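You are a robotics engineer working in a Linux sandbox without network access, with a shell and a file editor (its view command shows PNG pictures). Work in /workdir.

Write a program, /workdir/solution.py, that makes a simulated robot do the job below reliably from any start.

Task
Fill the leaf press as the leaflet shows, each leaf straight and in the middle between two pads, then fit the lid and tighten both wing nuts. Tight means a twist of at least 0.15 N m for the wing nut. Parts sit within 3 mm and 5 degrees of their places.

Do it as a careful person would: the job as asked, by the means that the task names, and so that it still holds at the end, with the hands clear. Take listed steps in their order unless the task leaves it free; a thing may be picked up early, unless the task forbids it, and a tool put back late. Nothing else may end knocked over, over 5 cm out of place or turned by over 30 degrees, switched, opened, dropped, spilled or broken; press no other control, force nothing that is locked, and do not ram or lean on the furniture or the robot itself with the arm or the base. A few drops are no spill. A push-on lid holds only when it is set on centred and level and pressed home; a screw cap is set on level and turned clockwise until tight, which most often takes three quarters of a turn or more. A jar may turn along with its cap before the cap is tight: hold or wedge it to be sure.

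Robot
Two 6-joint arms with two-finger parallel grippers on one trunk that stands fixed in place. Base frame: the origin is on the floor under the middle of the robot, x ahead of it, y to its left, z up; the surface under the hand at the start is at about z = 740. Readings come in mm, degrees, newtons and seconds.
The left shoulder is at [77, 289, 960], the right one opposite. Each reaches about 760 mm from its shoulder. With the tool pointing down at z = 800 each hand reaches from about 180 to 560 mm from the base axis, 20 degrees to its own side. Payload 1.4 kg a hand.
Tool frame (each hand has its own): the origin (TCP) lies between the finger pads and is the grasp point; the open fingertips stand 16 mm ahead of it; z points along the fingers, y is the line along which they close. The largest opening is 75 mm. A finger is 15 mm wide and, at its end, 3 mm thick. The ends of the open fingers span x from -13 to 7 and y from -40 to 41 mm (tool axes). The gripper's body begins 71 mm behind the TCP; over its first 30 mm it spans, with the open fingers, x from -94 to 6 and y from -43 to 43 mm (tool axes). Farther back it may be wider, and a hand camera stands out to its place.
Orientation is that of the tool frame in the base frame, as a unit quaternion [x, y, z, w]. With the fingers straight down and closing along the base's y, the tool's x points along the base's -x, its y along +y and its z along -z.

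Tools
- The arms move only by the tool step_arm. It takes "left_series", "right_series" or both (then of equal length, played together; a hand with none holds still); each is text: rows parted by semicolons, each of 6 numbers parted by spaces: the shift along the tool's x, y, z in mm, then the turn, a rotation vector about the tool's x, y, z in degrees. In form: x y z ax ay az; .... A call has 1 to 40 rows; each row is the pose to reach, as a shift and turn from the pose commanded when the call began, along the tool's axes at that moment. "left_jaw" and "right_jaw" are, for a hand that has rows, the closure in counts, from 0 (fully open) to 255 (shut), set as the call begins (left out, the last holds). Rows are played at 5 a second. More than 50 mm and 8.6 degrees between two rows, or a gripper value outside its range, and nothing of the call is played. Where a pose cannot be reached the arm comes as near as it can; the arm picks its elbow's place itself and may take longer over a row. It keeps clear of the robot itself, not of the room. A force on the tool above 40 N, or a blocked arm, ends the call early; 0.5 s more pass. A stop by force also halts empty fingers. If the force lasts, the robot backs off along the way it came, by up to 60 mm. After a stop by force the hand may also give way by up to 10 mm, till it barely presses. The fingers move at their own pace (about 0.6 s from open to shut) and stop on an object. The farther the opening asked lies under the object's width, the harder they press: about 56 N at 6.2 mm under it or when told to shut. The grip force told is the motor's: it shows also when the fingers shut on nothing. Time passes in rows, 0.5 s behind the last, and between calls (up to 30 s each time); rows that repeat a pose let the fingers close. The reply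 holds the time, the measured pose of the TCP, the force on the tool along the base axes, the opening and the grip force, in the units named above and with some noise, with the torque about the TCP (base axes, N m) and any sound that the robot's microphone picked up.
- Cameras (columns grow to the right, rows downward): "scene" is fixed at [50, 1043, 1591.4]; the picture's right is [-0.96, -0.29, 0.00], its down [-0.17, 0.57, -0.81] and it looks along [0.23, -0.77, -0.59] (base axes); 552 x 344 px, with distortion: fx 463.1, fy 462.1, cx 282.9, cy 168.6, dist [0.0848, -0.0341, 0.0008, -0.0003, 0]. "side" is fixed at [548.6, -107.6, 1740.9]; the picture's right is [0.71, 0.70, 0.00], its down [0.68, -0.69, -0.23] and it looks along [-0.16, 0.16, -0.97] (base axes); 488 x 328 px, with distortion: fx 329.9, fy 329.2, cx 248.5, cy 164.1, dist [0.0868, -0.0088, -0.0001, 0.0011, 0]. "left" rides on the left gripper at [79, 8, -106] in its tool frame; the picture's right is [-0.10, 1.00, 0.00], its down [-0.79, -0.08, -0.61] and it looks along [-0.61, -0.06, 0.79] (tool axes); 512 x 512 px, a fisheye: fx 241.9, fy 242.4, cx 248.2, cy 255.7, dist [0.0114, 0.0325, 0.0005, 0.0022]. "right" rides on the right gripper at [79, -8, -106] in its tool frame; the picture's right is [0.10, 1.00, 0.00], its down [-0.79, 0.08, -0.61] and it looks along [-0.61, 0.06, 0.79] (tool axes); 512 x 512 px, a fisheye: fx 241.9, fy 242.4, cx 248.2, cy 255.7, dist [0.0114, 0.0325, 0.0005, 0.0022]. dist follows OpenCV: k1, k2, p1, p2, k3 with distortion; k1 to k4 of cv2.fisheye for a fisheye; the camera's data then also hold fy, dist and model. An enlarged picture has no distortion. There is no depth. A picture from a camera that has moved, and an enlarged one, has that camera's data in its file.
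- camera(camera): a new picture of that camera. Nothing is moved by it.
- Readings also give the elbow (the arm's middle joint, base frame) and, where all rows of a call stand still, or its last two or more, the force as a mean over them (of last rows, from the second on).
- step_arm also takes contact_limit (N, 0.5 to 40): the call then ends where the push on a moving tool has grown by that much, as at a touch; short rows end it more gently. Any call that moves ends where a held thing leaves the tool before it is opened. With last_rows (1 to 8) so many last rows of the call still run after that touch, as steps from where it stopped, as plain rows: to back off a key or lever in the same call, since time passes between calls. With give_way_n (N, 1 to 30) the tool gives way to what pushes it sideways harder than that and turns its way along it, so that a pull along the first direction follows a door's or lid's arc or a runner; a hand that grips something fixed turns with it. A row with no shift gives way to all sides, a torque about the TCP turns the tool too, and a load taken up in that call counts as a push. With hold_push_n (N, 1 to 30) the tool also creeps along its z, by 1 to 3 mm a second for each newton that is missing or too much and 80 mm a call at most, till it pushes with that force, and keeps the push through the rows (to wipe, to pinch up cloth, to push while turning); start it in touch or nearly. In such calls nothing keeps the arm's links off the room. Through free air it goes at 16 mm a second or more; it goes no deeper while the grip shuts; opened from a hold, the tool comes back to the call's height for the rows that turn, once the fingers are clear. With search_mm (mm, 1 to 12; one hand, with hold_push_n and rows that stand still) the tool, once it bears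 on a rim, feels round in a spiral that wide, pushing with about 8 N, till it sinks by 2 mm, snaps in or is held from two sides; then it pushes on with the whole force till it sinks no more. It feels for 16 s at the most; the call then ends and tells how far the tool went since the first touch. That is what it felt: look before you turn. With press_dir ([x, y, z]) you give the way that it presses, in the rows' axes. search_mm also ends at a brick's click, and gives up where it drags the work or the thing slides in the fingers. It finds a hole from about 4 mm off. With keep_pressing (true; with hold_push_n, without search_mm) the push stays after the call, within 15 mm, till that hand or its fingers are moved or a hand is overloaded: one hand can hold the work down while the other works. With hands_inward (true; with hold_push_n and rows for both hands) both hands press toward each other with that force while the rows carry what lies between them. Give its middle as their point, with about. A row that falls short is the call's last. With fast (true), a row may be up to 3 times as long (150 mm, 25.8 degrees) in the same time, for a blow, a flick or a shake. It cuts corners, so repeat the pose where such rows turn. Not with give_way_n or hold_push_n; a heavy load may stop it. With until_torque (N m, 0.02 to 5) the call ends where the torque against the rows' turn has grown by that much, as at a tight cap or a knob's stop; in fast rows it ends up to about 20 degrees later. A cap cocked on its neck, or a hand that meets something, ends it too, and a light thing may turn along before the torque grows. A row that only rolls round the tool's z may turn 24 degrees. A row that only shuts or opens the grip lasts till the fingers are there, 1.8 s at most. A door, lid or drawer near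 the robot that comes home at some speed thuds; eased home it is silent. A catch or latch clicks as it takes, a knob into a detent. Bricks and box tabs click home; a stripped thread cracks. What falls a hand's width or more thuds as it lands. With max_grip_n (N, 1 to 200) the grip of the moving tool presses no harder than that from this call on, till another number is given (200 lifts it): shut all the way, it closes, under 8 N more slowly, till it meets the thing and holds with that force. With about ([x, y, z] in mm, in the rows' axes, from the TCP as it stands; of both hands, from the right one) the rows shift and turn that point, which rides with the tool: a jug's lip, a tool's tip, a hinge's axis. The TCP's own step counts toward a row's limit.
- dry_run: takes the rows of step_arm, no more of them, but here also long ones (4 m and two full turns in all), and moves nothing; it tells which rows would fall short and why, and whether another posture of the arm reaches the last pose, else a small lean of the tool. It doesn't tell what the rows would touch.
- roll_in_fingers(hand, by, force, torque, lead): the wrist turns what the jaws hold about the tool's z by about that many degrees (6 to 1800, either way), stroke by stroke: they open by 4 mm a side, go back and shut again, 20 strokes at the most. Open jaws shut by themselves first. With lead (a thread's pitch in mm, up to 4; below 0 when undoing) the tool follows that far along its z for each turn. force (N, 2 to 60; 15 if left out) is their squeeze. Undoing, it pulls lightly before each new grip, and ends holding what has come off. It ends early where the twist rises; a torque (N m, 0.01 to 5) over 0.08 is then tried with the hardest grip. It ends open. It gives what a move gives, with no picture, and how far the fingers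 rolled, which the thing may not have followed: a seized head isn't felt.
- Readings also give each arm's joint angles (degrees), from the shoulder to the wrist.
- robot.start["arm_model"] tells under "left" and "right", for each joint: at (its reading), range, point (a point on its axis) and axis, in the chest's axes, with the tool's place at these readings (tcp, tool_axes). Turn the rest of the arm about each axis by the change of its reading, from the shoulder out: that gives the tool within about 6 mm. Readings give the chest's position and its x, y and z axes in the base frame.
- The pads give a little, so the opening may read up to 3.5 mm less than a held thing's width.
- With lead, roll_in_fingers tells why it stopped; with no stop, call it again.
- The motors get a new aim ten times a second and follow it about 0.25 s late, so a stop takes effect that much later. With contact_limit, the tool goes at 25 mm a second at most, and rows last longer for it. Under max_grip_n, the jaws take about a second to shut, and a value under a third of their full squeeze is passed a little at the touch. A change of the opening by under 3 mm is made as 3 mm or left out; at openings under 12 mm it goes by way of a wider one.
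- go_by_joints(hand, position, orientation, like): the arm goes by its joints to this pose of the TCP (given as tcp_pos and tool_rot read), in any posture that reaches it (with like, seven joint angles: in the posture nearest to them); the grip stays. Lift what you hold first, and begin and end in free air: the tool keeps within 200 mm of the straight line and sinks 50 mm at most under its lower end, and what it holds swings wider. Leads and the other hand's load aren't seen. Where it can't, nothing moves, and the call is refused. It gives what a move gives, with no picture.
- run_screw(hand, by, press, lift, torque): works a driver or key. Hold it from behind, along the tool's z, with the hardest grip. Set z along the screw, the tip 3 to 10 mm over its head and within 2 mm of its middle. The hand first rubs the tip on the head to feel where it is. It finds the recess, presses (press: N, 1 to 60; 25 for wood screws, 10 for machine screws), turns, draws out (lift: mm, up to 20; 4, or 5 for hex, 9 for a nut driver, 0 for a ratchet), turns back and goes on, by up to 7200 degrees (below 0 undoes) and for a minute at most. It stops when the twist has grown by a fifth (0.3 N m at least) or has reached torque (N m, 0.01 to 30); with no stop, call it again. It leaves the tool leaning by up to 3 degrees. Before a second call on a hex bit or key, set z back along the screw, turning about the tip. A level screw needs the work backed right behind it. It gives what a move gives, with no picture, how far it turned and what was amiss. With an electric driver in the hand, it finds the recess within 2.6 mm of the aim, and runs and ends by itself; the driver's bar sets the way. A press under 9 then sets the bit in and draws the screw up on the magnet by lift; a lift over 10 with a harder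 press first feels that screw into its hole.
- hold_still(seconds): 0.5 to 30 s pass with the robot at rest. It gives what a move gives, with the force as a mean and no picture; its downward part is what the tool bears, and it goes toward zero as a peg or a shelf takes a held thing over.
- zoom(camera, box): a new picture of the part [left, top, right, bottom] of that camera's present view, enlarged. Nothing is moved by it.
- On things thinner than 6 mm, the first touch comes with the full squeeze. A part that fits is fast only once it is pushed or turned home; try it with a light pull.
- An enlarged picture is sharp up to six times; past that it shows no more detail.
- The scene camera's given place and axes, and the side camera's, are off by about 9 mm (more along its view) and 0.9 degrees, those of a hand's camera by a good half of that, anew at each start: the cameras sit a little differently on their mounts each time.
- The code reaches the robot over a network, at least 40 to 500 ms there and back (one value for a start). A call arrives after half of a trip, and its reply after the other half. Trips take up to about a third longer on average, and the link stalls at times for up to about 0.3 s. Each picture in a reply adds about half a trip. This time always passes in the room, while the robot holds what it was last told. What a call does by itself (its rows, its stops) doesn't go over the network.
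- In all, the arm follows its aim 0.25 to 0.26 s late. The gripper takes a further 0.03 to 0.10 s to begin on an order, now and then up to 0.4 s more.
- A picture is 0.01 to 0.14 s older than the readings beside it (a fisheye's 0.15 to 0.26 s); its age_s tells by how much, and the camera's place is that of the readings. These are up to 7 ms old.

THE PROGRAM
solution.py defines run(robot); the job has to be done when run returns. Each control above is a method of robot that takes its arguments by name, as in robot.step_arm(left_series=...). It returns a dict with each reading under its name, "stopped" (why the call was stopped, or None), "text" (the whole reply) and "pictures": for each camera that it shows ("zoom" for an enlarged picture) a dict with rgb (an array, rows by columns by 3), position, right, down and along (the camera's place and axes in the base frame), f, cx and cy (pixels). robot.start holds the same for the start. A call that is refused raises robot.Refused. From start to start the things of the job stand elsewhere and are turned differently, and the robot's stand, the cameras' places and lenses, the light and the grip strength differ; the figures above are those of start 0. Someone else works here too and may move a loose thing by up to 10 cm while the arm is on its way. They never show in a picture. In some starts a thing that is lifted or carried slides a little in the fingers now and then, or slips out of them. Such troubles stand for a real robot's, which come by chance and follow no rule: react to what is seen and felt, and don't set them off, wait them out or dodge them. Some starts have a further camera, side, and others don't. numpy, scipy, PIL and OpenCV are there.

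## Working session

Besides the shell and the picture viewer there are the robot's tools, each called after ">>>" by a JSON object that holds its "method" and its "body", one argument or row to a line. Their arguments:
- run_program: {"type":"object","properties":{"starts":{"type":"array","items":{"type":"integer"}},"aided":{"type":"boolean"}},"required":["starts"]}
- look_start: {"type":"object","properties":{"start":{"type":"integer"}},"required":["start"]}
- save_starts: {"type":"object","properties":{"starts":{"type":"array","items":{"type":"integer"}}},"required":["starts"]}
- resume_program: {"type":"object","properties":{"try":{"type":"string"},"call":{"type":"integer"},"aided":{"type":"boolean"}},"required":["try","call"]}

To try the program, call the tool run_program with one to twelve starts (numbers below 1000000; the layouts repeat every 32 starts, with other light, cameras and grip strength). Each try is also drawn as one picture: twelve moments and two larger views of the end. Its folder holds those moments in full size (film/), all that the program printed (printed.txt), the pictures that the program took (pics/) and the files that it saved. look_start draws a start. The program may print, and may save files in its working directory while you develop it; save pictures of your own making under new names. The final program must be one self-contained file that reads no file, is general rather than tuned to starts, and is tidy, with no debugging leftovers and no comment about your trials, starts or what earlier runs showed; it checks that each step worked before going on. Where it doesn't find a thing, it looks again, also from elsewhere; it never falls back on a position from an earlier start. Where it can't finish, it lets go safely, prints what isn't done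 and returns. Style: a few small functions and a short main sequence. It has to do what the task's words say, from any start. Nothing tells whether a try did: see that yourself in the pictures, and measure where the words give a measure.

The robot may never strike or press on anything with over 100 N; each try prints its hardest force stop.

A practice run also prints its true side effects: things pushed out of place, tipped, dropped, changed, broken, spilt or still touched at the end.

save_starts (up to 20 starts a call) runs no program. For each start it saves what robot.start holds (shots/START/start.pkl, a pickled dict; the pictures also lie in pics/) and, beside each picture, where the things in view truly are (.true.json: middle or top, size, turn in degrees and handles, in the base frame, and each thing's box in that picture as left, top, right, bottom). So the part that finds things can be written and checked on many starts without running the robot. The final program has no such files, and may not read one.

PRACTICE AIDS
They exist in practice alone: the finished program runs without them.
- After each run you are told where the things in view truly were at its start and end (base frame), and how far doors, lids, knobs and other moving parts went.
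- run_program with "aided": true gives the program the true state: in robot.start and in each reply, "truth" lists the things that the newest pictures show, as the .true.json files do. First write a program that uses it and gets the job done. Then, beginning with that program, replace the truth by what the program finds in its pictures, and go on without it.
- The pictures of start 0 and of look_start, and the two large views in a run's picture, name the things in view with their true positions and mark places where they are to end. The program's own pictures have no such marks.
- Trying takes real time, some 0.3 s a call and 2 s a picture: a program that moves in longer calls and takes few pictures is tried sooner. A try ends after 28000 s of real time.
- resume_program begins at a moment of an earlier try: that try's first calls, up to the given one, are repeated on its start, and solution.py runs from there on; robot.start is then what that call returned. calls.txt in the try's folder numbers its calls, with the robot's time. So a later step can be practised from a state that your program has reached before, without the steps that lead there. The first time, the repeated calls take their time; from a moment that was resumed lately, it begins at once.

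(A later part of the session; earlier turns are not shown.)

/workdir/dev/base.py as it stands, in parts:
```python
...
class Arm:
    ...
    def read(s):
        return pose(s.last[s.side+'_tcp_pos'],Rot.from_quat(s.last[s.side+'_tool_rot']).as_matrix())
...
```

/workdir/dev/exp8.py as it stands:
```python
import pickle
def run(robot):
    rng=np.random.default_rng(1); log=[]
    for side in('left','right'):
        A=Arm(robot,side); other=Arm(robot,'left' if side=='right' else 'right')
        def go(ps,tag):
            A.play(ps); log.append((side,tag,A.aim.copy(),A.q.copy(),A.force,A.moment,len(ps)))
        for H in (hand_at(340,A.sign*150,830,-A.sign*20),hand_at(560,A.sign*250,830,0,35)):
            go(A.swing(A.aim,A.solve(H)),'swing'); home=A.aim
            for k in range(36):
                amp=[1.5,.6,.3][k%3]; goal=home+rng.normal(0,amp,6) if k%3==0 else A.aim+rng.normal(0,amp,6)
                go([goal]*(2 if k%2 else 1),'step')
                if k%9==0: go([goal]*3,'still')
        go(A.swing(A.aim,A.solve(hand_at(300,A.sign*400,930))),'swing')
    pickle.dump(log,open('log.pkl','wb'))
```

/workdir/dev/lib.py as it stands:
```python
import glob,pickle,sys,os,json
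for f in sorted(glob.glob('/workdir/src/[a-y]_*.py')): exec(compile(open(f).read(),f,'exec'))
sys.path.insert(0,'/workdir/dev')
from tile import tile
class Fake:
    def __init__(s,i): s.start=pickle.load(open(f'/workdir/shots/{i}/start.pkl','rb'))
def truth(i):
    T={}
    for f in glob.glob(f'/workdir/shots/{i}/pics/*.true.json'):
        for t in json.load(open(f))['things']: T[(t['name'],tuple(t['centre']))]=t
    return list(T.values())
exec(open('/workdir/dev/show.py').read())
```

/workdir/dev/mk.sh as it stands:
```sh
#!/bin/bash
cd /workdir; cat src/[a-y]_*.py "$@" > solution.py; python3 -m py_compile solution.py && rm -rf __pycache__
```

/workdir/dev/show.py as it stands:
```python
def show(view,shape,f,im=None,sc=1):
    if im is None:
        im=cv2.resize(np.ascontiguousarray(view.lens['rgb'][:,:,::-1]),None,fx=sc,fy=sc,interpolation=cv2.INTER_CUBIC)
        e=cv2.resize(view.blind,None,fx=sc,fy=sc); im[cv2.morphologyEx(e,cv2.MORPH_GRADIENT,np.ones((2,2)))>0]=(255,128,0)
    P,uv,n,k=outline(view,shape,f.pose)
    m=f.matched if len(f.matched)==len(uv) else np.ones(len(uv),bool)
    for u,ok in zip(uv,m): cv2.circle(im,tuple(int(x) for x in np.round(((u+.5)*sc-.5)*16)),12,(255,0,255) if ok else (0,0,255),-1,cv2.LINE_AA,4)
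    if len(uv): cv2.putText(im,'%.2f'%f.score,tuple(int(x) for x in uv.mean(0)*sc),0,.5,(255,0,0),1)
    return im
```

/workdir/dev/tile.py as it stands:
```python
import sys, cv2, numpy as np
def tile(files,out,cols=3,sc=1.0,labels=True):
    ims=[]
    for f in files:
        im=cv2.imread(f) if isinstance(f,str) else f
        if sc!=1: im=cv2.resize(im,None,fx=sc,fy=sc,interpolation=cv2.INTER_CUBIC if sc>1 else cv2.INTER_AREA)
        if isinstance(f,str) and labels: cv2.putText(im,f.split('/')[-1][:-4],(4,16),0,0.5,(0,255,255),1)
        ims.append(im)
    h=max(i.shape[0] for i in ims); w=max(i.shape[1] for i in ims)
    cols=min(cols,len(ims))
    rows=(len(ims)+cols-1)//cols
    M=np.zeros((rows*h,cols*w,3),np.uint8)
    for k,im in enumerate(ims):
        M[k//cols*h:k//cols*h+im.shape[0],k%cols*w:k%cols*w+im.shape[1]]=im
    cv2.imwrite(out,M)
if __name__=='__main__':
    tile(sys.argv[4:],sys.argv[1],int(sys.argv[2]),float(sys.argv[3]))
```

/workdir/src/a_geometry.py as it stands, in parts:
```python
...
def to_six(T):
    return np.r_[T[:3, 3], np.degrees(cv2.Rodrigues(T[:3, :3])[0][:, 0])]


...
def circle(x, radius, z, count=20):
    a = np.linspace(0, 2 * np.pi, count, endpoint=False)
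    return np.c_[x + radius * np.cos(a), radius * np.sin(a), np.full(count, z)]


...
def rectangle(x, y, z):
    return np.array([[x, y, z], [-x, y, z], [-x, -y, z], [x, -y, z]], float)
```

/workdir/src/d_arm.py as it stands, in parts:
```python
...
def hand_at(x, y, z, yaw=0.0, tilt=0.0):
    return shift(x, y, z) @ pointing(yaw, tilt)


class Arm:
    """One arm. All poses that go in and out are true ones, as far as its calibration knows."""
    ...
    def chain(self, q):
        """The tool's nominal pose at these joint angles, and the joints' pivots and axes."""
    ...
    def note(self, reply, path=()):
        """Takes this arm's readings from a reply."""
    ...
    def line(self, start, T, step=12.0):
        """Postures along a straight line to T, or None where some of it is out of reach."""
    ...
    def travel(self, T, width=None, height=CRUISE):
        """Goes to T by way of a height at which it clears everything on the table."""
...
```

>>> {"method": "run_program", "body": {
  "starts": [0,5,10,23],
  "aided": true
}}

```text
start 0: the program crashed; ended at 160 s after 136 calls; force stops 0; side effects: none; picture: runs/011_start0/film.png
truly, at the start (base frame, mm): press base middle [344.0, 53.0, 769.0], turned -7.0 degrees; blotting pad middle [379.0, 247.0, 754.0], turned -76.0 degrees; red oak leaf middle [353.0, -104.0, 753.0], turned -108.0 degrees; blotting pad middle [461.0, 268.0, 754.0], turned -76.0 degrees; yellow beech leaf middle [433.0, -130.0, 753.0], turned -108.0 degrees; blotting pad middle [544.0, 289.0, 754.0], turned -76.0 degrees; green salal leaf middle [272.0, -77.0, 753.0], turned -108.0 degrees; blotting pad middle [626.0, 310.0, 754.0], turned -76.0 degrees; press lid middle [514.0, -156.0, 758.0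], turned -108.0 degrees; wing nut middle [418.0, 127.0, 750.0], turned -93.0 degrees; wing nut middle [477.0, 35.0, 746.0], turned -25.0 degrees; leaf rest middle [393.0, -117.0, 746.0], turned -108.0 degrees; pad rest middle [502.0, 279.0, 746.0], turned -76.0 degrees; leaf press leaflet middle [741.0, -59.0, 873.0], turned -99.0 degrees
truly, at the end (base frame, mm): press base middle [344.0, 53.0, 769.0], turned -7.0 degrees; blotting pad middle [379.0, 247.0, 754.0], turned -76.0 degrees; red oak leaf middle [353.0, -104.0, 753.0], turned -108.0 degrees; blotting pad middle [461.0, 268.0, 754.0], turned -76.0 degrees; yellow beech leaf middle [433.0, -130.0, 753.0], turned -108.0 degrees; blotting pad middle [544.0, 289.0, 754.0], turned -76.0 degrees; green salal leaf middle [272.0, -77.0, 753.0], turned -108.0 degrees; blotting pad middle [626.0, 310.0, 754.0], turned -76.0 degrees; press lid middle [514.0, -156.0, 758.0], turned -108.0 degrees; wing nut middle [512.0, 98.0, 750.0], turned -93.0 degrees; wing nut middle [477.0, 35.0, 746.0], turned -25.0 degrees; leaf rest middle [393.0, -117.0, 746.0], turned -108.0 degrees; leaf press leaflet middle [741.0, -59.0, 873.0], turned -99.0 degrees; oak tray middle [375.0, 590.0, 751.0], turned -90.0 degrees; pad rest middle [502.0, 279.0, 746.0], turned -76.0 degrees; blue t-shirt middle [498.0, -569.0, 742.0], its own corners (two of the hem, then the upper outer ends) [[246.0, -436.0, 742.0], [292.0, -766.0, 742.0], [647.0, -803.0, 743.0], [577.0, -303.0, 743.0]], the middle of its top edge [699.0, -541.0, 742.0], 100% lying open
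Traceback (most recent call last):
  File "solution.py", line 701, in run
    go([goal]*(2 if k%2 else 1),'step')
    ~~^^^^^^^^^^^^^^^^^^^^^^^^^^^^^^^^^
  File "solution.py", line 696, in go
    A.play(ps); log.append((side,tag,A.aim.copy(),A.q.copy(),A.force,A.moment,len(ps)))
    ~~~~~~^^^^
  File "solution.py", line 540, in play
    self.note(self.robot.step_arm(**{self.side + "_series": rows}, **options), path)
              ~~~~~~~~~~~~~~~~~~~^^^^^^^^^^^^^^^^^^^^^^^^^^^^^^^^^^^^^^^^^^^^
Refused: row 1 steps farther than a row can; nothing moved

start 5: the program crashed; ended at 175 s after 136 calls; force stops 0; side effects: none; picture: runs/011_start5/film.png
truly, at the start (base frame, mm): press base middle [437.0, 189.0, 769.0], turned -1.0 degrees; blotting pad middle [337.0, 418.0, 754.0], turned -94.0 degrees; red oak leaf middle [451.0, -65.0, 753.0], turned -78.0 degrees; blotting pad middle [422.0, 412.0, 754.0], turned -94.0 degrees; yellow beech leaf middle [534.0, -47.0, 753.0], turned -78.0 degrees; blotting pad middle [507.0, 406.0, 754.0], turned -94.0 degrees; green salal leaf middle [368.0, -82.0, 753.0], turned -78.0 degrees; blotting pad middle [591.0, 400.0, 754.0], turned -94.0 degrees; press lid middle [607.0, -68.0, 757.0], turned 107.0 degrees; wing nut middle [618.0, 239.0, 746.0], turned 159.0 degrees; wing nut middle [506.0, 90.0, 750.0], turned -100.0 degrees; pad rest middle [464.0, 409.0, 746.0], turned -94.0 degrees; leaf rest middle [493.0, -56.0, 746.0], turned -78.0 degrees; leaf press leaflet middle [779.0, 253.0, 873.0], turned -97.0 degrees
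truly, at the end (base frame, mm): press base middle [437.0, 189.0, 769.0], turned -1.0 degrees; blotting pad middle [337.0, 418.0, 754.0], turned -94.0 degrees; red oak leaf middle [451.0, -65.0, 753.0], turned -78.0 degrees; blotting pad middle [422.0, 412.0, 754.0], turned -94.0 degrees; yellow beech leaf middle [534.0, -47.0, 753.0], turned -78.0 degrees; blotting pad middle [507.0, 406.0, 754.0], turned -94.0 degrees; green salal leaf middle [368.0, -82.0, 753.0], turned -78.0 degrees; blotting pad middle [591.0, 400.0, 754.0], turned -94.0 degrees; press lid middle [607.0, -68.0, 757.0], turned 107.0 degrees; wing nut middle [618.0, 239.0, 746.0], turned 159.0 degrees; wing nut middle [506.0, 90.0, 750.0], turned -100.0 degrees; leaf rest middle [493.0, -56.0, 746.0], turned -78.0 degrees; blue t-shirt middle [548.0, -469.0, 742.0], its own corners (two of the hem, then the upper outer ends) [[296.0, -336.0, 742.0], [342.0, -666.0, 742.0], [697.0, -703.0, 743.0], [627.0, -203.0, 743.0]], the middle of its top edge [749.0, -441.0, 742.0], 100% lying open; pad rest middle [464.0, 409.0, 746.0], turned -94.0 degrees; oak tray middle [425.0, 690.0, 751.0], turned -90.0 degrees
Traceback (most recent call last):
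  File "solution.py", line 701, in run
    go([goal]*(2 if k%2 else 1),'step')
    ~~^^^^^^^^^^^^^^^^^^^^^^^^^^^^^^^^^
  File "solution.py", line 696, in go
    A.play(ps); log.append((side,tag,A.aim.copy(),A.q.copy(),A.force,A.moment,len(ps)))
    ~~~~~~^^^^
  File "solution.py", line 540, in play
    self.note(self.robot.step_arm(**{self.side + "_series": rows}, **options), path)
              ~~~~~~~~~~~~~~~~~~~^^^^^^^^^^^^^^^^^^^^^^^^^^^^^^^^^^^^^^^^^^^^
Refused: row 1 steps farther than a row can; nothing moved

start 10: the program crashed; ended at 129 s after 136 calls; force stops 0; side effects: none; picture: runs/011_start10/film.png
truly, at the start (base frame, mm): press base middle [306.0, 40.0, 769.0], turned 106.0 degrees; blotting pad middle [298.0, 308.0, 754.0], turned -92.0 degrees; red oak leaf middle [367.0, -123.0, 753.0], turned -82.0 degrees; blotting pad middle [383.0, 305.0, 754.0], turned -92.0 degrees; yellow beech leaf middle [452.0, -112.0, 753.0], turned -82.0 degrees; blotting pad middle [468.0, 303.0, 754.0], turned -92.0 degrees; green salal leaf middle [283.0, -134.0, 753.0], turned -82.0 degrees; blotting pad middle [553.0, 301.0, 754.0], turned -92.0 degrees; press lid middle [555.0, -132.0, 758.0], turned -77.0 degrees; wing nut middle [462.0, 102.0, 750.0], turned -86.0 degrees; wing nut middle [563.0, 61.0, 746.0], turned -174.0 degrees; leaf rest middle [409.0, -117.0, 746.0], turned -82.0 degrees; oak tray middle [375.0, 590.0, 751.0], turned -90.0 degrees; pad rest middle [425.0, 304.0, 746.0], turned -92.0 degrees; twin vase middle [557.0, 600.0, 789.0], turned -90.0 degrees; blue t-shirt middle [498.0, -569.0, 742.0], its own corners (two of the hem, then the upper outer ends) [[246.0, -436.0, 742.0], [292.0, -766.0, 742.0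], [647.0, -803.0, 743.0], [577.0, -303.0, 743.0]], the middle of its top edge [699.0, -541.0, 742.0], 100% lying open
truly, at the end (base frame, mm): press base middle [306.0, 40.0, 769.0], turned 106.0 degrees; blotting pad middle [298.0, 308.0, 754.0], turned -92.0 degrees; red oak leaf middle [367.0, -123.0, 753.0], turned -82.0 degrees; blotting pad middle [383.0, 305.0, 754.0], turned -92.0 degrees; yellow beech leaf middle [452.0, -112.0, 753.0], turned -82.0 degrees; blotting pad middle [468.0, 303.0, 754.0], turned -92.0 degrees; green salal leaf middle [283.0, -134.0, 753.0], turned -82.0 degrees; blotting pad middle [553.0, 301.0, 754.0], turned -92.0 degrees; press lid middle [555.0, -132.0, 758.0], turned -77.0 degrees; wing nut middle [462.0, 102.0, 750.0], turned -86.0 degrees; wing nut middle [563.0, 61.0, 746.0], turned -174.0 degrees; leaf rest middle [409.0, -117.0, 746.0], turned -82.0 degrees; pad rest middle [425.0, 304.0, 746.0], turned -92.0 degrees; oak tray middle [375.0, 590.0, 751.0], turned -90.0 degrees; blue t-shirt middle [498.0, -569.0, 742.0], its own corners (two of the hem, then the upper outer ends) [[246.0, -436.0, 742.0], [292.0, -766.0, 742.0], [647.0, -803.0, 743.0], [577.0, -303.0, 743.0]], the middle of its top edge [699.0, -541.0, 742.0], 100% lying open; twin vase middle [557.0, 600.0, 789.0], turned -90.0 degrees
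Traceback (most recent call last):
  File "solution.py", line 701, in run
    go([goal]*(2 if k%2 else 1),'step')
    ~~^^^^^^^^^^^^^^^^^^^^^^^^^^^^^^^^^
  File "solution.py", line 696, in go
    A.play(ps); log.append((side,tag,A.aim.copy(),A.q.copy(),A.force,A.moment,len(ps)))
    ~~~~~~^^^^
  File "solution.py", line 540, in play
    self.note(self.robot.step_arm(**{self.side + "_series": rows}, **options), path)
              ~~~~~~~~~~~~~~~~~~~^^^^^^^^^^^^^^^^^^^^^^^^^^^^^^^^^^^^^^^^^^^^
Refused: row 1 steps farther than a row can; nothing moved

start 23: the program crashed; ended at 144 s after 136 calls; force stops 0; side effects: none; picture: runs/011_start23/film.png
truly, at the start (base frame, mm): press base middle [389.0, 118.0, 769.0], turned 5.0 degrees; blotting pad middle [309.0, 303.0, 754.0], turned -90.0 degrees; red oak leaf middle [379.0, -107.0, 753.0], turned -96.0 degrees; blotting pad middle [394.0, 304.0, 754.0], turned -90.0 degrees; yellow beech leaf middle [463.0, -116.0, 753.0], turned -96.0 degrees; blotting pad middle [479.0, 304.0, 754.0], turned -90.0 degrees; green salal leaf middle [294.0, -97.0, 753.0], turned -96.0 degrees; blotting pad middle [564.0, 304.0, 754.0], turned -90.0 degrees; press lid middle [548.0, -125.0, 758.0], turned -96.0 degrees; wing nut middle [501.0, 183.0, 750.0], turned -69.0 degrees; wing nut middle [535.0, 111.0, 750.0], turned -100.0 degrees; leaf rest middle [421.0, -111.0, 746.0], turned -96.0 degrees; pad rest middle [437.0, 304.0, 746.0], turned -90.0 degrees; leaf press leaflet middle [740.0, 45.0, 873.0], turned -97.0 degrees
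truly, at the end (base frame, mm): press base middle [389.0, 118.0, 769.0], turned 5.0 degrees; blotting pad middle [309.0, 303.0, 754.0], turned -90.0 degrees; red oak leaf middle [379.0, -107.0, 753.0], turned -96.0 degrees; blotting pad middle [394.0, 304.0, 754.0], turned -90.0 degrees; yellow beech leaf middle [463.0, -116.0, 753.0], turned -96.0 degrees; blotting pad middle [479.0, 304.0, 754.0], turned -90.0 degrees; green salal leaf middle [294.0, -97.0, 753.0], turned -96.0 degrees; blotting pad middle [564.0, 304.0, 754.0], turned -90.0 degrees; press lid middle [548.0, -125.0, 758.0], turned -96.0 degrees; wing nut middle [501.0, 183.0, 750.0], turned -69.0 degrees; wing nut middle [535.0, 111.0, 750.0], turned -100.0 degrees; leaf rest middle [421.0, -111.0, 746.0], turned -96.0 degrees; pad rest middle [437.0, 304.0, 746.0], turned -90.0 degrees; oak tray middle [375.0, 590.0, 751.0], turned -90.0 degrees; blue t-shirt middle [498.0, -569.0, 742.0], its own corners (two of the hem, then the upper outer ends) [[246.0, -436.0, 742.0], [292.0, -766.0, 742.0], [647.0, -803.0, 743.0], [577.0, -303.0, 743.0]], the middle of its top edge [699.0, -541.0, 742.0], 100% lying open; leaf press leaflet middle [740.0, 45.0, 873.0], turned -97.0 degrees
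Traceback (most recent call last):
  File "solution.py", line 701, in run
    go([goal]*(2 if k%2 else 1),'step')
    ~~^^^^^^^^^^^^^^^^^^^^^^^^^^^^^^^^^
  File "solution.py", line 696, in go
    A.play(ps); log.append((side,tag,A.aim.copy(),A.q.copy(),A.force,A.moment,len(ps)))
    ~~~~~~^^^^
  File "solution.py", line 540, in play
    self.note(self.robot.step_arm(**{self.side + "_series": rows}, **options), path)
              ~~~~~~~~~~~~~~~~~~~^^^^^^^^^^^^^^^^^^^^^^^^^^^^^^^^^^^^^^^^^^^^
Refused: row 1 steps farther than a row can; nothing moved
```

```bash
cd /workdir && sed -i 's/go(\[goal\]\*(2 if k%2 else 1),.step.)/go(A.swing(A.aim,goal)+[goal]*(k%2),"step")/' dev/exp8.py && grep -n 'step' dev/exp8.py && dev/mk.sh dev/exp8.py
```

```text
12:                go(A.swing(A.aim,goal)+[goal]*(k%2),"step")
```

>>> {"method": "run_program", "body": {
  "starts": [5,10],
  "aided": true
}}

```text
start 5: the program ran to its end; ended at 218 s after 166 calls; force stops 0; side effects: none; picture: runs/012_start5/film.png
truly, at the start (base frame, mm): press base middle [437.0, 189.0, 769.0], turned -1.0 degrees; blotting pad middle [337.0, 418.0, 754.0], turned -94.0 degrees; red oak leaf middle [451.0, -65.0, 753.0], turned -78.0 degrees; blotting pad middle [422.0, 412.0, 754.0], turned -94.0 degrees; yellow beech leaf middle [534.0, -47.0, 753.0], turned -78.0 degrees; blotting pad middle [507.0, 406.0, 754.0], turned -94.0 degrees; green salal leaf middle [368.0, -82.0, 753.0], turned -78.0 degrees; blotting pad middle [591.0, 400.0, 754.0], turned -94.0 degrees; press lid middle [607.0, -68.0, 757.0], turned 107.0 degrees; wing nut middle [618.0, 239.0, 746.0], turned 159.0 degrees; wing nut middle [506.0, 90.0, 750.0], turned -100.0 degrees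; pad rest middle [464.0, 409.0, 746.0], turned -94.0 degrees; leaf rest middle [493.0, -56.0, 746.0], turned -78.0 degrees; leaf press leaflet middle [779.0, 253.0, 873.0], turned -97.0 degrees
truly, at the end (base frame, mm): press base middle [437.0, 189.0, 769.0], turned -1.0 degrees; blotting pad middle [337.0, 418.0, 754.0], turned -94.0 degrees; red oak leaf middle [451.0, -65.0, 753.0], turned -78.0 degrees; blotting pad middle [422.0, 412.0, 754.0], turned -94.0 degrees; yellow beech leaf middle [534.0, -47.0, 753.0], turned -78.0 degrees; blotting pad middle [507.0, 406.0, 754.0], turned -94.0 degrees; green salal leaf middle [368.0, -82.0, 753.0], turned -78.0 degrees; blotting pad middle [591.0, 400.0, 754.0], turned -94.0 degrees; press lid middle [607.0, -68.0, 757.0], turned 107.0 degrees; wing nut middle [618.0, 239.0, 746.0], turned 159.0 degrees; wing nut middle [506.0, 90.0, 750.0], turned -100.0 degrees; pad rest middle [464.0, 409.0, 746.0], turned -94.0 degrees; blue t-shirt middle [548.0, -469.0, 742.0], its own corners (two of the hem, then the upper outer ends) [[296.0, -336.0, 742.0], [342.0, -666.0, 742.0], [697.0, -703.0, 743.0], [627.0, -203.0, 743.0]], the middle of its top edge [749.0, -441.0, 742.0], 100% lying open; oak tray middle [425.0, 690.0, 751.0], turned -90.0 degrees; leaf rest middle [493.0, -56.0, 746.0], turned -78.0 degrees

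start 10: the program ran to its end; ended at 162 s after 166 calls; force stops 0; side effects: none; picture: runs/012_start10/film.png
truly, at the start (base frame, mm): press base middle [306.0, 40.0, 769.0], turned 106.0 degrees; blotting pad middle [298.0, 308.0, 754.0], turned -92.0 degrees; red oak leaf middle [367.0, -123.0, 753.0], turned -82.0 degrees; blotting pad middle [383.0, 305.0, 754.0], turned -92.0 degrees; yellow beech leaf middle [452.0, -112.0, 753.0], turned -82.0 degrees; blotting pad middle [468.0, 303.0, 754.0], turned -92.0 degrees; green salal leaf middle [283.0, -134.0, 753.0], turned -82.0 degrees; blotting pad middle [553.0, 301.0, 754.0], turned -92.0 degrees; press lid middle [555.0, -132.0, 758.0], turned -77.0 degrees; wing nut middle [462.0, 102.0, 750.0], turned -86.0 degrees; wing nut middle [563.0, 61.0, 746.0], turned -174.0 degrees; leaf rest middle [409.0, -117.0, 746.0], turned -82.0 degrees; oak tray middle [375.0, 590.0, 751.0], turned -90.0 degrees; pad rest middle [425.0, 304.0, 746.0], turned -92.0 degrees; twin vase middle [557.0, 600.0, 789.0], turned -90.0 degrees; blue t-shirt middle [498.0, -569.0, 742.0], its own corners (two of the hem, then the upper outer ends) [[246.0, -436.0, 742.0], [292.0, -766.0, 742.0], [647.0, -803.0, 743.0], [577.0, -303.0, 743.0]], the middle of its top edge [699.0, -541.0, 742.0], 100% lying open
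truly, at the end (base frame, mm): press base middle [306.0, 40.0, 769.0], turned 106.0 degrees; blotting pad middle [298.0, 308.0, 754.0], turned -92.0 degrees; red oak leaf middle [367.0, -123.0, 753.0], turned -82.0 degrees; blotting pad middle [383.0, 305.0, 754.0], turned -92.0 degrees; yellow beech leaf middle [452.0, -112.0, 753.0], turned -82.0 degrees; blotting pad middle [468.0, 303.0, 754.0], turned -92.0 degrees; green salal leaf middle [283.0, -134.0, 753.0], turned -82.0 degrees; blotting pad middle [553.0, 301.0, 754.0], turned -92.0 degrees; press lid middle [555.0, -132.0, 758.0], turned -77.0 degrees; wing nut middle [462.0, 102.0, 750.0], turned -86.0 degrees; wing nut middle [563.0, 61.0, 746.0], turned -174.0 degrees; pad rest middle [425.0, 304.0, 746.0], turned -92.0 degrees; oak tray middle [375.0, 590.0, 751.0], turned -90.0 degrees; blue t-shirt middle [498.0, -569.0, 742.0], its own corners (two of the hem, then the upper outer ends) [[246.0, -436.0, 742.0], [292.0, -766.0, 742.0], [647.0, -803.0, 743.0], [577.0, -303.0, 743.0]], the middle of its top edge [699.0, -541.0, 742.0], 100% lying open; leaf rest middle [409.0, -117.0, 746.0], turned -82.0 degrees; twin vase middle [557.0, 600.0, 789.0], turned -90.0 degrees
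```

```bash
cd /workdir && cat > dev/fr1.py <<'E'
import pickle,numpy as np,cv2
np.set_printoptions(suppress=True,linewidth=170,precision=2)
rows=[]
for run in('012_start5','012_start10'):
    log=pickle.load(open(f'runs/{run}/log.pkl','rb'))
    for side in('left','right'):
        L=[l for l in log if l[0]==side]
        sw=[i for i,l in enumerate(L) if l[1]=='swing']
        for a,b in zip(sw,sw[1:]):
            c=np.array([l[2] for l in L[a:b]]); q=np.array([l[3] for l in L[a:b]]); e=c-q
            ims=[]
            for j in range(6):
                im=np.full((170,260,3),255,np.uint8); cv2.line(im,(130,0),(130,170),(200,200,200)); cv2.line(im,(0,85),(260,85),(200,200,200))
                m=np.median(e[:,j])
                for k in range(1,len(c)):
                    x=c[k,j]-q[k-1,j]-m; y=e[k,j]-m
                    cv2.circle(im,(int(130+x*50),int(85-y*100)),2,(0,0,255) if L[a+k][6]==1 else (255,0,0) if L[a+k][1]=='step' else (0,160,0),-1)
                cv2.putText(im,f'{run[4:]} {side[0]} j{j} m{m:.2f}',(2,12),0,.4,(0,0,0)); cv2.rectangle(im,(0,0),(259,169),(0,0,0)); ims.append(im)
            rows.append(np.hstack(ims))
cv2.imwrite('view/t.png',np.vstack(rows))
E
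python3 dev/fr1.py
```

```text
(no output)
```

View /workdir/view/t.png

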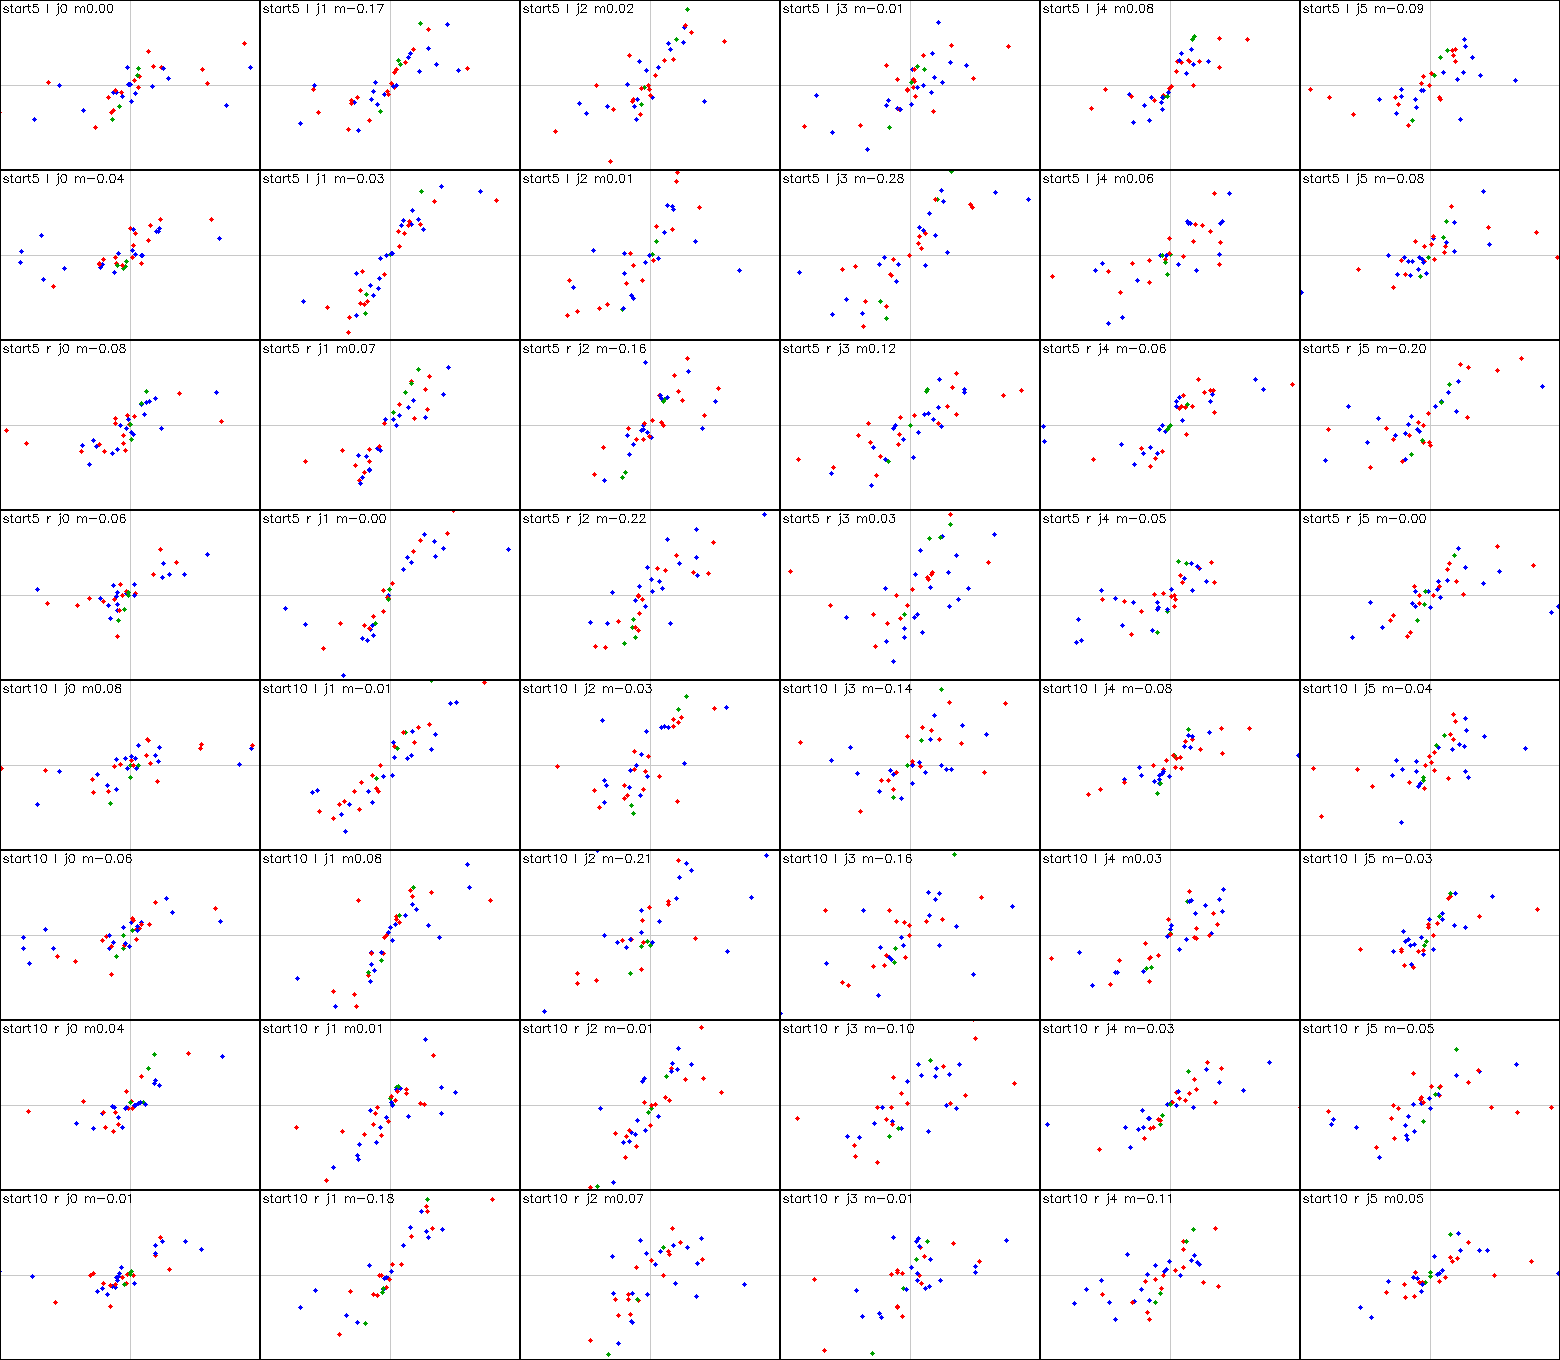

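```bash
cd /workdir && cat > dev/fr2.py <<'E'
exec(open('/workdir/dev/lib.py').read())
np.set_printoptions(suppress=True,linewidth=170,precision=2)
for run in('012_start5','012_start10'):
    log=pickle.load(open(f'runs/{run}/log.pkl','rb')); F=Fake(int(run.split('start')[1]))
    for side in('left','right'):
        A=Arm(F,side); L=[l for l in log if l[0]==side]
        sw=[i for i,l in enumerate(L) if l[1]=='swing']
        for a,b in zip(sw,sw[1:]):
            c=np.array([l[2] for l in L[a:b]]); q=np.array([l[3] for l in L[a:b]]); mv=np.array([l[1]=='step' for l in L[a+1:b]])
            P=np.zeros_like(q[1:]); D=[]
            for j in range(6):
                best=min(((np.sum(((np.clip(q[:-1,j],c[1:,j]-s-d,c[1:,j]-s+d)-q[1:,j])**2)[mv]),s,d) for s in np.arange(-.5,.5,.02) for d in np.arange(0,1,.02)))
                _,s,d=best; P[:,j]=np.clip(q[:-1,j],c[1:,j]-s-d,c[1:,j]-s+d); D.append(d)
            E=np.array([to_six(inv(A.chain(p)[0])@A.chain(x)[0]) for p,x in zip(P,q[1:])])[mv]
            E0=np.array([to_six(inv(A.chain(p)[0])@A.chain(x)[0]) for p,x in zip(c[1:],q[1:])])[mv]
            print(run,side,'db',np.array(D),'res',E.std(0),'raw',E0.std(0))
print(np.array([np.r_[l[4],l[5]] for l in L[a:b]])[:12])
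E
python3 dev/fr2.py
```

```text
012_start5 left db [0.14 0.26 0.3  0.24 0.26 0.18] res [1.14 0.86 0.68 0.11 0.22 0.13] raw [1.72 1.3  1.78 0.26 0.38 0.24]
012_start5 left db [0.12 0.48 0.38 0.4  0.28 0.14] res [1.84 0.9  0.77 0.17 0.25 0.14] raw [2.99 1.49 1.86 0.31 0.49 0.22]
012_start5 right db [0.16 0.32 0.32 0.24 0.26 0.24] res [1.1  0.85 0.64 0.13 0.22 0.15] raw [1.56 1.48 1.62 0.27 0.4  0.29]
012_start5 right db [0.18 0.46 0.36 0.28 0.22 0.16] res [1.32 0.91 0.8  0.15 0.25 0.16] raw [2.95 1.84 2.33 0.28 0.45 0.25]
012_start10 left db [0.14 0.4  0.24 0.18 0.2  0.2 ] res [0.87 0.77 0.64 0.1  0.19 0.17] raw [1.49 1.26 1.94 0.2  0.4  0.29]
012_start10 left db [0.2  0.42 0.4  0.28 0.24 0.2 ] res [1.75 0.8  0.82 0.12 0.27 0.11] raw [2.77 1.84 1.92 0.29 0.4  0.26]
012_start10 right db [0.2  0.3  0.38 0.32 0.2  0.18] res [1.48 0.69 1.09 0.13 0.31 0.14] raw [2.01 1.4  2.26 0.23 0.45 0.23]
012_start10 right db [0.16 0.44 0.26 0.2  0.18 0.14] res [1.15 0.78 0.68 0.14 0.19 0.13] raw [2.87 1.63 2.12 0.25 0.41 0.24]
[[-0.5   0.2   0.6   0.04  0.05 -0.03]
 [ 0.9  -0.2   0.7  -0.03  0.06 -0.03]
 [ 0.9   0.2  -0.1  -0.02  0.    0.  ]
 [-0.7  -0.3   0.9   0.03  0.02 -0.01]
 [ 1.3  -0.2  -0.5   0.   -0.01  0.01]
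 [ 0.8   0.7   0.    0.    0.04 -0.04]
 [ 1.5  -0.4   0.2  -0.01 -0.02  0.01]
 [ 0.5   0.    0.4  -0.01  0.    0.03]
 [-1.5  -0.2  -0.6   0.01 -0.04 -0.01]
 [-0.8   0.5  -0.2  -0.01 -0.01  0.02]
 [ 2.3  -0.3   0.2   0.07  0.05 -0.01]
 [-0.3   0.    0.   -0.03 -0.02  0.01]]
```

```bash
cd /workdir && cat > dev/fr3.py <<'E'
exec(open('/workdir/dev/lib.py').read())
np.set_printoptions(suppress=True,linewidth=170,precision=2)
R=[];RJ=[]
for run in('012_start5','012_start10'):
    log=pickle.load(open(f'runs/{run}/log.pkl','rb')); F=Fake(int(run.split('start')[1]))
    for side in('left','right'):
        A=Arm(F,side); L=[l for l in log if l[0]==side]
        sw=[i for i,l in enumerate(L) if l[1]=='swing']
        for a,b in zip(sw,sw[1:]):
            c=np.array([l[2] for l in L[a:b]]); q=np.array([l[3] for l in L[a:b]]); mv=np.array([l[1]=='step' for l in L[a+1:b]])
            P=np.zeros_like(q[1:]); D=[]
            for j in range(6):
                best=min(((np.sum(((np.clip(q[:-1,j],c[1:,j]-s-d,c[1:,j]-s+d)-q[1:,j])**2)[mv]),s,d) for s in np.arange(-.5,.5,.02) for d in np.arange(0,1,.02)))
                _,s,d=best; P[:,j]=np.clip(q[:-1,j],c[1:,j]-s-d,c[1:,j]-s+d); D.append(d)
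            E=np.array([to_six(inv(A.chain(p)[0])@A.chain(x)[0]) for p,x in zip(P,q[1:])])[mv]
            S=np.array([to_six(inv(A.chain(p)[0])@A.chain(x)[0]) for p,x in zip(c[:-1],c[1:])])[mv]
            n=np.array([l[6] for l in L[a+1:b]])[mv]
            R.append(np.c_[norm(S[:,:3],axis=1),n,E,(q[1:]-P)[mv]])
R=np.vstack(R)
for lo,hi in((0,2),(2,4),(4,7),(7,12),(12,50)):
  for n in(1,2):
    m=(R[:,0]>=lo)&(R[:,0]<hi)&(R[:,1]==n); print(lo,hi,n,m.sum(),R[m,2:].std(0))
print(np.corrcoef(R[:,8:].T)); print(np.corrcoef(R[:,2:8].T)); print([round(np.corrcoef(R[1:,k],R[:-1,k])[0,1],2) for k in range(2,14)])
E
python3 dev/fr3.py
```

```text
0 2 1 14 [1.33 0.66 0.68 0.13 0.21 0.14 0.12 0.08 0.23 0.18 0.14 0.16]
0 2 2 12 [0.94 0.66 0.55 0.08 0.23 0.19 0.1  0.1  0.15 0.24 0.07 0.14]
2 4 1 26 [1.45 0.83 0.61 0.13 0.26 0.14 0.11 0.11 0.17 0.19 0.13 0.12]
2 4 2 30 [0.8  0.61 0.66 0.13 0.2  0.11 0.09 0.14 0.13 0.18 0.13 0.09]
4 7 1 34 [1.28 0.87 0.6  0.13 0.25 0.17 0.11 0.14 0.21 0.23 0.13 0.17]
4 7 2 36 [1.21 0.69 0.73 0.12 0.22 0.12 0.11 0.15 0.25 0.26 0.13 0.15]
7 12 1 22 [1.44 1.08 0.61 0.12 0.22 0.17 0.14 0.15 0.24 0.21 0.14 0.18]
7 12 2 22 [1.39 0.74 0.65 0.14 0.22 0.11 0.1  0.13 0.25 0.24 0.13 0.11]
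12 50 1 40 [1.29 0.83 1.14 0.13 0.28 0.14 0.13 0.22 0.24 0.27 0.14 0.17]
12 50 2 34 [1.42 0.86 0.8  0.16 0.21 0.13 0.14 0.16 0.35 0.3  0.19 0.18]
[[ 1.   -0.05 -0.    0.11  0.38  0.48]
 [-0.05  1.   -0.55  0.37 -0.03 -0.09]
 [-0.   -0.55  1.   -0.6   0.02  0.02]
 [ 0.11  0.37 -0.6   1.    0.08  0.03]
 [ 0.38 -0.03  0.02  0.08  1.    0.31]
 [ 0.48 -0.09  0.02  0.03  0.31  1.  ]]
[[ 1.   -0.14  0.44  0.1   0.8   0.11]
 [-0.14  1.   -0.06 -0.27 -0.09 -0.17]
 [ 0.44 -0.06  1.    0.07  0.4   0.08]
 [ 0.1  -0.27  0.07  1.    0.12  0.11]
 [ 0.8  -0.09  0.4   0.12  1.    0.07]
 [ 0.11 -0.17  0.08  0.11  0.07  1.  ]]
[np.float64(0.06), np.float64(0.19), np.float64(0.15), np.float64(-0.13), np.float64(-0.07), np.float64(-0.04), np.float64(0.14), np.float64(0.12), np.float64(0.22), np.float64(0.09), np.float64(-0.12), np.float64(0.21)]
```

```bash
cd /workdir && cat > dev/exp9.py <<'E'
np.set_printoptions(suppress=True,linewidth=170,precision=2)
def run(robot):
    A=Arm(robot,'left'); A.travel(hand_at(250,130,800,-40),width=0)
    def st(rows,**k):
        r=robot.step_arm(left_series=';'.join('0 0 %.3f 0 0 0'%z for z in rows),**k); A.note(r); return A.chain(A.q)[0][:3,3]
    for d in(.02,.1,.3,.6,1.5):
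        P=np.array([st([d*(-1)**k]) for k in range(10)]); print('tiny',d,P.std(0),np.diff(P,axis=0).std(0))
    for n,k in((1,{}),(4,{}),(16,{}),(40,{}),(4,dict(contact_limit=10))):
        P=[];U=[]
        for _ in range(6): P.append(st(np.linspace(0,8,n+1)[1:],**k)); U.append(st([-8]))
        print('down',n,k,np.std(P,0),np.mean(P,0),'up',np.std(U,0),np.mean(U,0))
    st([15,30])
    for f in (2,2,2,4,4,4):
        a=st([0]); b=st([0]*8,hold_push_n=f); print('push',f,a,b-a,A.force,A.reply['text'][:400].replace('\n','|') if f==4 else ''); st([-12])
    st([-40])
E
dev/mk.sh dev/exp9.py
```

```text
(no output)
```

>>> {"method": "run_program", "body": {
  "starts": [22],
  "aided": true
}}

```text
start 22: the program ran to its end; ended at 212 s after 131 calls; force stops 0; side effects: none; picture: runs/013_start22/film.png
truly, at the start (base frame, mm): press base middle [475.0, 155.0, 769.0], turned 22.0 degrees; blotting pad middle [343.0, 341.0, 754.0], turned -86.0 degrees; red oak leaf middle [415.0, -95.0, 753.0], turned -94.0 degrees; blotting pad middle [428.0, 346.0, 754.0], turned -86.0 degrees; yellow beech leaf middle [500.0, -100.0, 753.0], turned -94.0 degrees; blotting pad middle [513.0, 351.0, 754.0], turned -86.0 degrees; green salal leaf middle [330.0, -89.0, 753.0], turned -94.0 degrees; blotting pad middle [598.0, 357.0, 754.0], turned -86.0 degrees; press lid middle [584.0, -105.0, 758.0], turned -94.0 degrees; wing nut middle [649.0, 105.0, 750.0], turned -97.0 degrees; wing nut middle [494.0, 14.0, 750.0], turned -66.0 degrees; leaf rest middle [457.0, -97.0, 746.0], turned -94.0 degrees; pad rest middle [471.0, 349.0, 746.0], turned -86.0 degrees
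truly, at the end (base frame, mm): press base middle [475.0, 155.0, 769.0], turned 22.0 degrees; blotting pad middle [343.0, 341.0, 754.0], turned -86.0 degrees; red oak leaf middle [415.0, -95.0, 753.0], turned -94.0 degrees; blotting pad middle [428.0, 346.0, 754.0], turned -86.0 degrees; yellow beech leaf middle [500.0, -100.0, 753.0], turned -94.0 degrees; blotting pad middle [513.0, 351.0, 754.0], turned -86.0 degrees; green salal leaf middle [330.0, -89.0, 753.0], turned -94.0 degrees; blotting pad middle [598.0, 357.0, 754.0], turned -86.0 degrees; press lid middle [584.0, -105.0, 758.0], turned -94.0 degrees; wing nut middle [649.0, 105.0, 750.0], turned -97.0 degrees; wing nut middle [494.0, 14.0, 750.0], turned -66.0 degrees; leaf rest middle [457.0, -97.0, 746.0], turned -94.0 degrees; pad rest middle [471.0, 349.0, 746.0], turned -86.0 degrees
tiny 0.02 [0.08 0.07 0.06] [0.04 0.04 0.04]
tiny 0.1 [0.12 0.21 0.28] [0.14 0.19 0.23]
tiny 0.3 [0.16 0.22 0.05] [0.23 0.27 0.05]
tiny 0.6 [0.1  0.18 0.1 ] [0.11 0.07 0.12]
tiny 1.5 [0.27 0.18 0.1 ] [0.26 0.15 0.18]
down 1 {} [0.51 0.46 0.29] [251.12 129.12 794.58] up [0.56 0.26 0.5 ] [247.83 132.17 797.95]
down 4 {} [0.25 0.32 0.52] [250.53 129.42 794.13] up [0.3  0.28 0.57] [247.88 132.05 798.  ]
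down 16 {} [0.19 0.22 0.39] [250.37 129.45 794.17] up [0.38 0.31 0.15] [247.7  131.88 797.68]
down 40 {} [0.21 0.09 0.29] [250.25 129.68 794.08] up [0.38 0.37 0.49] [248.03 131.95 798.28]
down 4 {'contact_limit': 10} [0.21 0.31 0.3 ] [250.55 129.32 794.18] up [0.15 0.53 0.34] [247.63 131.73 797.55]
push 2 [250.7 129.2 773.1] [  0.   -0.1 -10.2] [-0.2  0.3  0.6] 
push 2 [247.7 132.1 770.6] [ 3.  -2.8 -6.3] [0.2 0.1 0.2] 
push 2 [248.  131.8 772.4] [ 2.  -2.  -6.1] [-0.4  1.1  1.5] 
push 4 [248.1 131.7 774. ] [  2.3  -2.2 -15.8] [ 0.  -0.4 -0.7] t: 200.9|left_tcp_pos: [250.4, 129.5, 758.2]|left_tool_rot: [0.341, 0.94, -0.001, 0.002]|left_ft_force: [0.0, -0.4, -0.7]|left_mean force: [-0.14, 0.15, 0.91]|left_moment: [0.01, 0.03, 0.01]|left_gripper_width: 0.0|left_finger_force: 41.9|left_joint angles: [41.6, 27.0, 0.0, 127.9, 24.8, 90.0, 1.7]|left_elbow: [165.0, 207.0, 1195.1]|right_tcp_pos: [302.8, -141.0, 958.9]|right_tool_rot: [-0.001, 1.
push 4 [247.6 132.2 766.4] [  3.1  -2.2 -10.7] [-0.9 -0.3  7.7] t: 205.3|left_tcp_pos: [250.7, 130.0, 755.7]|left_tool_rot: [0.341, 0.94, -0.001, 0.003]|left_ft_force: [-0.9, -0.3, 7.7]|left_mean force: [-0.44, -0.02, 2.54]|left_moment: [-0.02, -0.01, 0.02]|left_gripper_width: 0.0|left_finger_force: 41.6|left_joint angles: [41.4, 27.5, 0.0, 128.0, 24.2, 90.0, 1.6]|left_elbow: [165.9, 205.9, 1193.8]|right_tcp_pos: [302.8, -141.1, 958.9]|right_tool_rot: [-0.001,
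push 4 [248.4 131.9 758.8] [ 1.9 -1.8 -2.8] [ 0.  -0.4  5. ] t: 209.6|left_tcp_pos: [250.3, 130.1, 756.0]|left_tool_rot: [0.341, 0.94, -0.001, 0.002]|left_ft_force: [0.0, -0.4, 5.0]|left_mean force: [-0.35, -0.06, 3.0]|left_moment: [-0.01, -0.01, 0.0]|left_gripper_width: 0.0|left_finger_force: 41.7|left_joint angles: [41.5, 27.4, 0.0, 128.1, 24.2, 90.0, 1.6]|left_elbow: [165.9, 205.8, 1193.9]|right_tcp_pos: [302.8, -141.0, 958.9]|right_tool_rot: [-0.001, 1.
```

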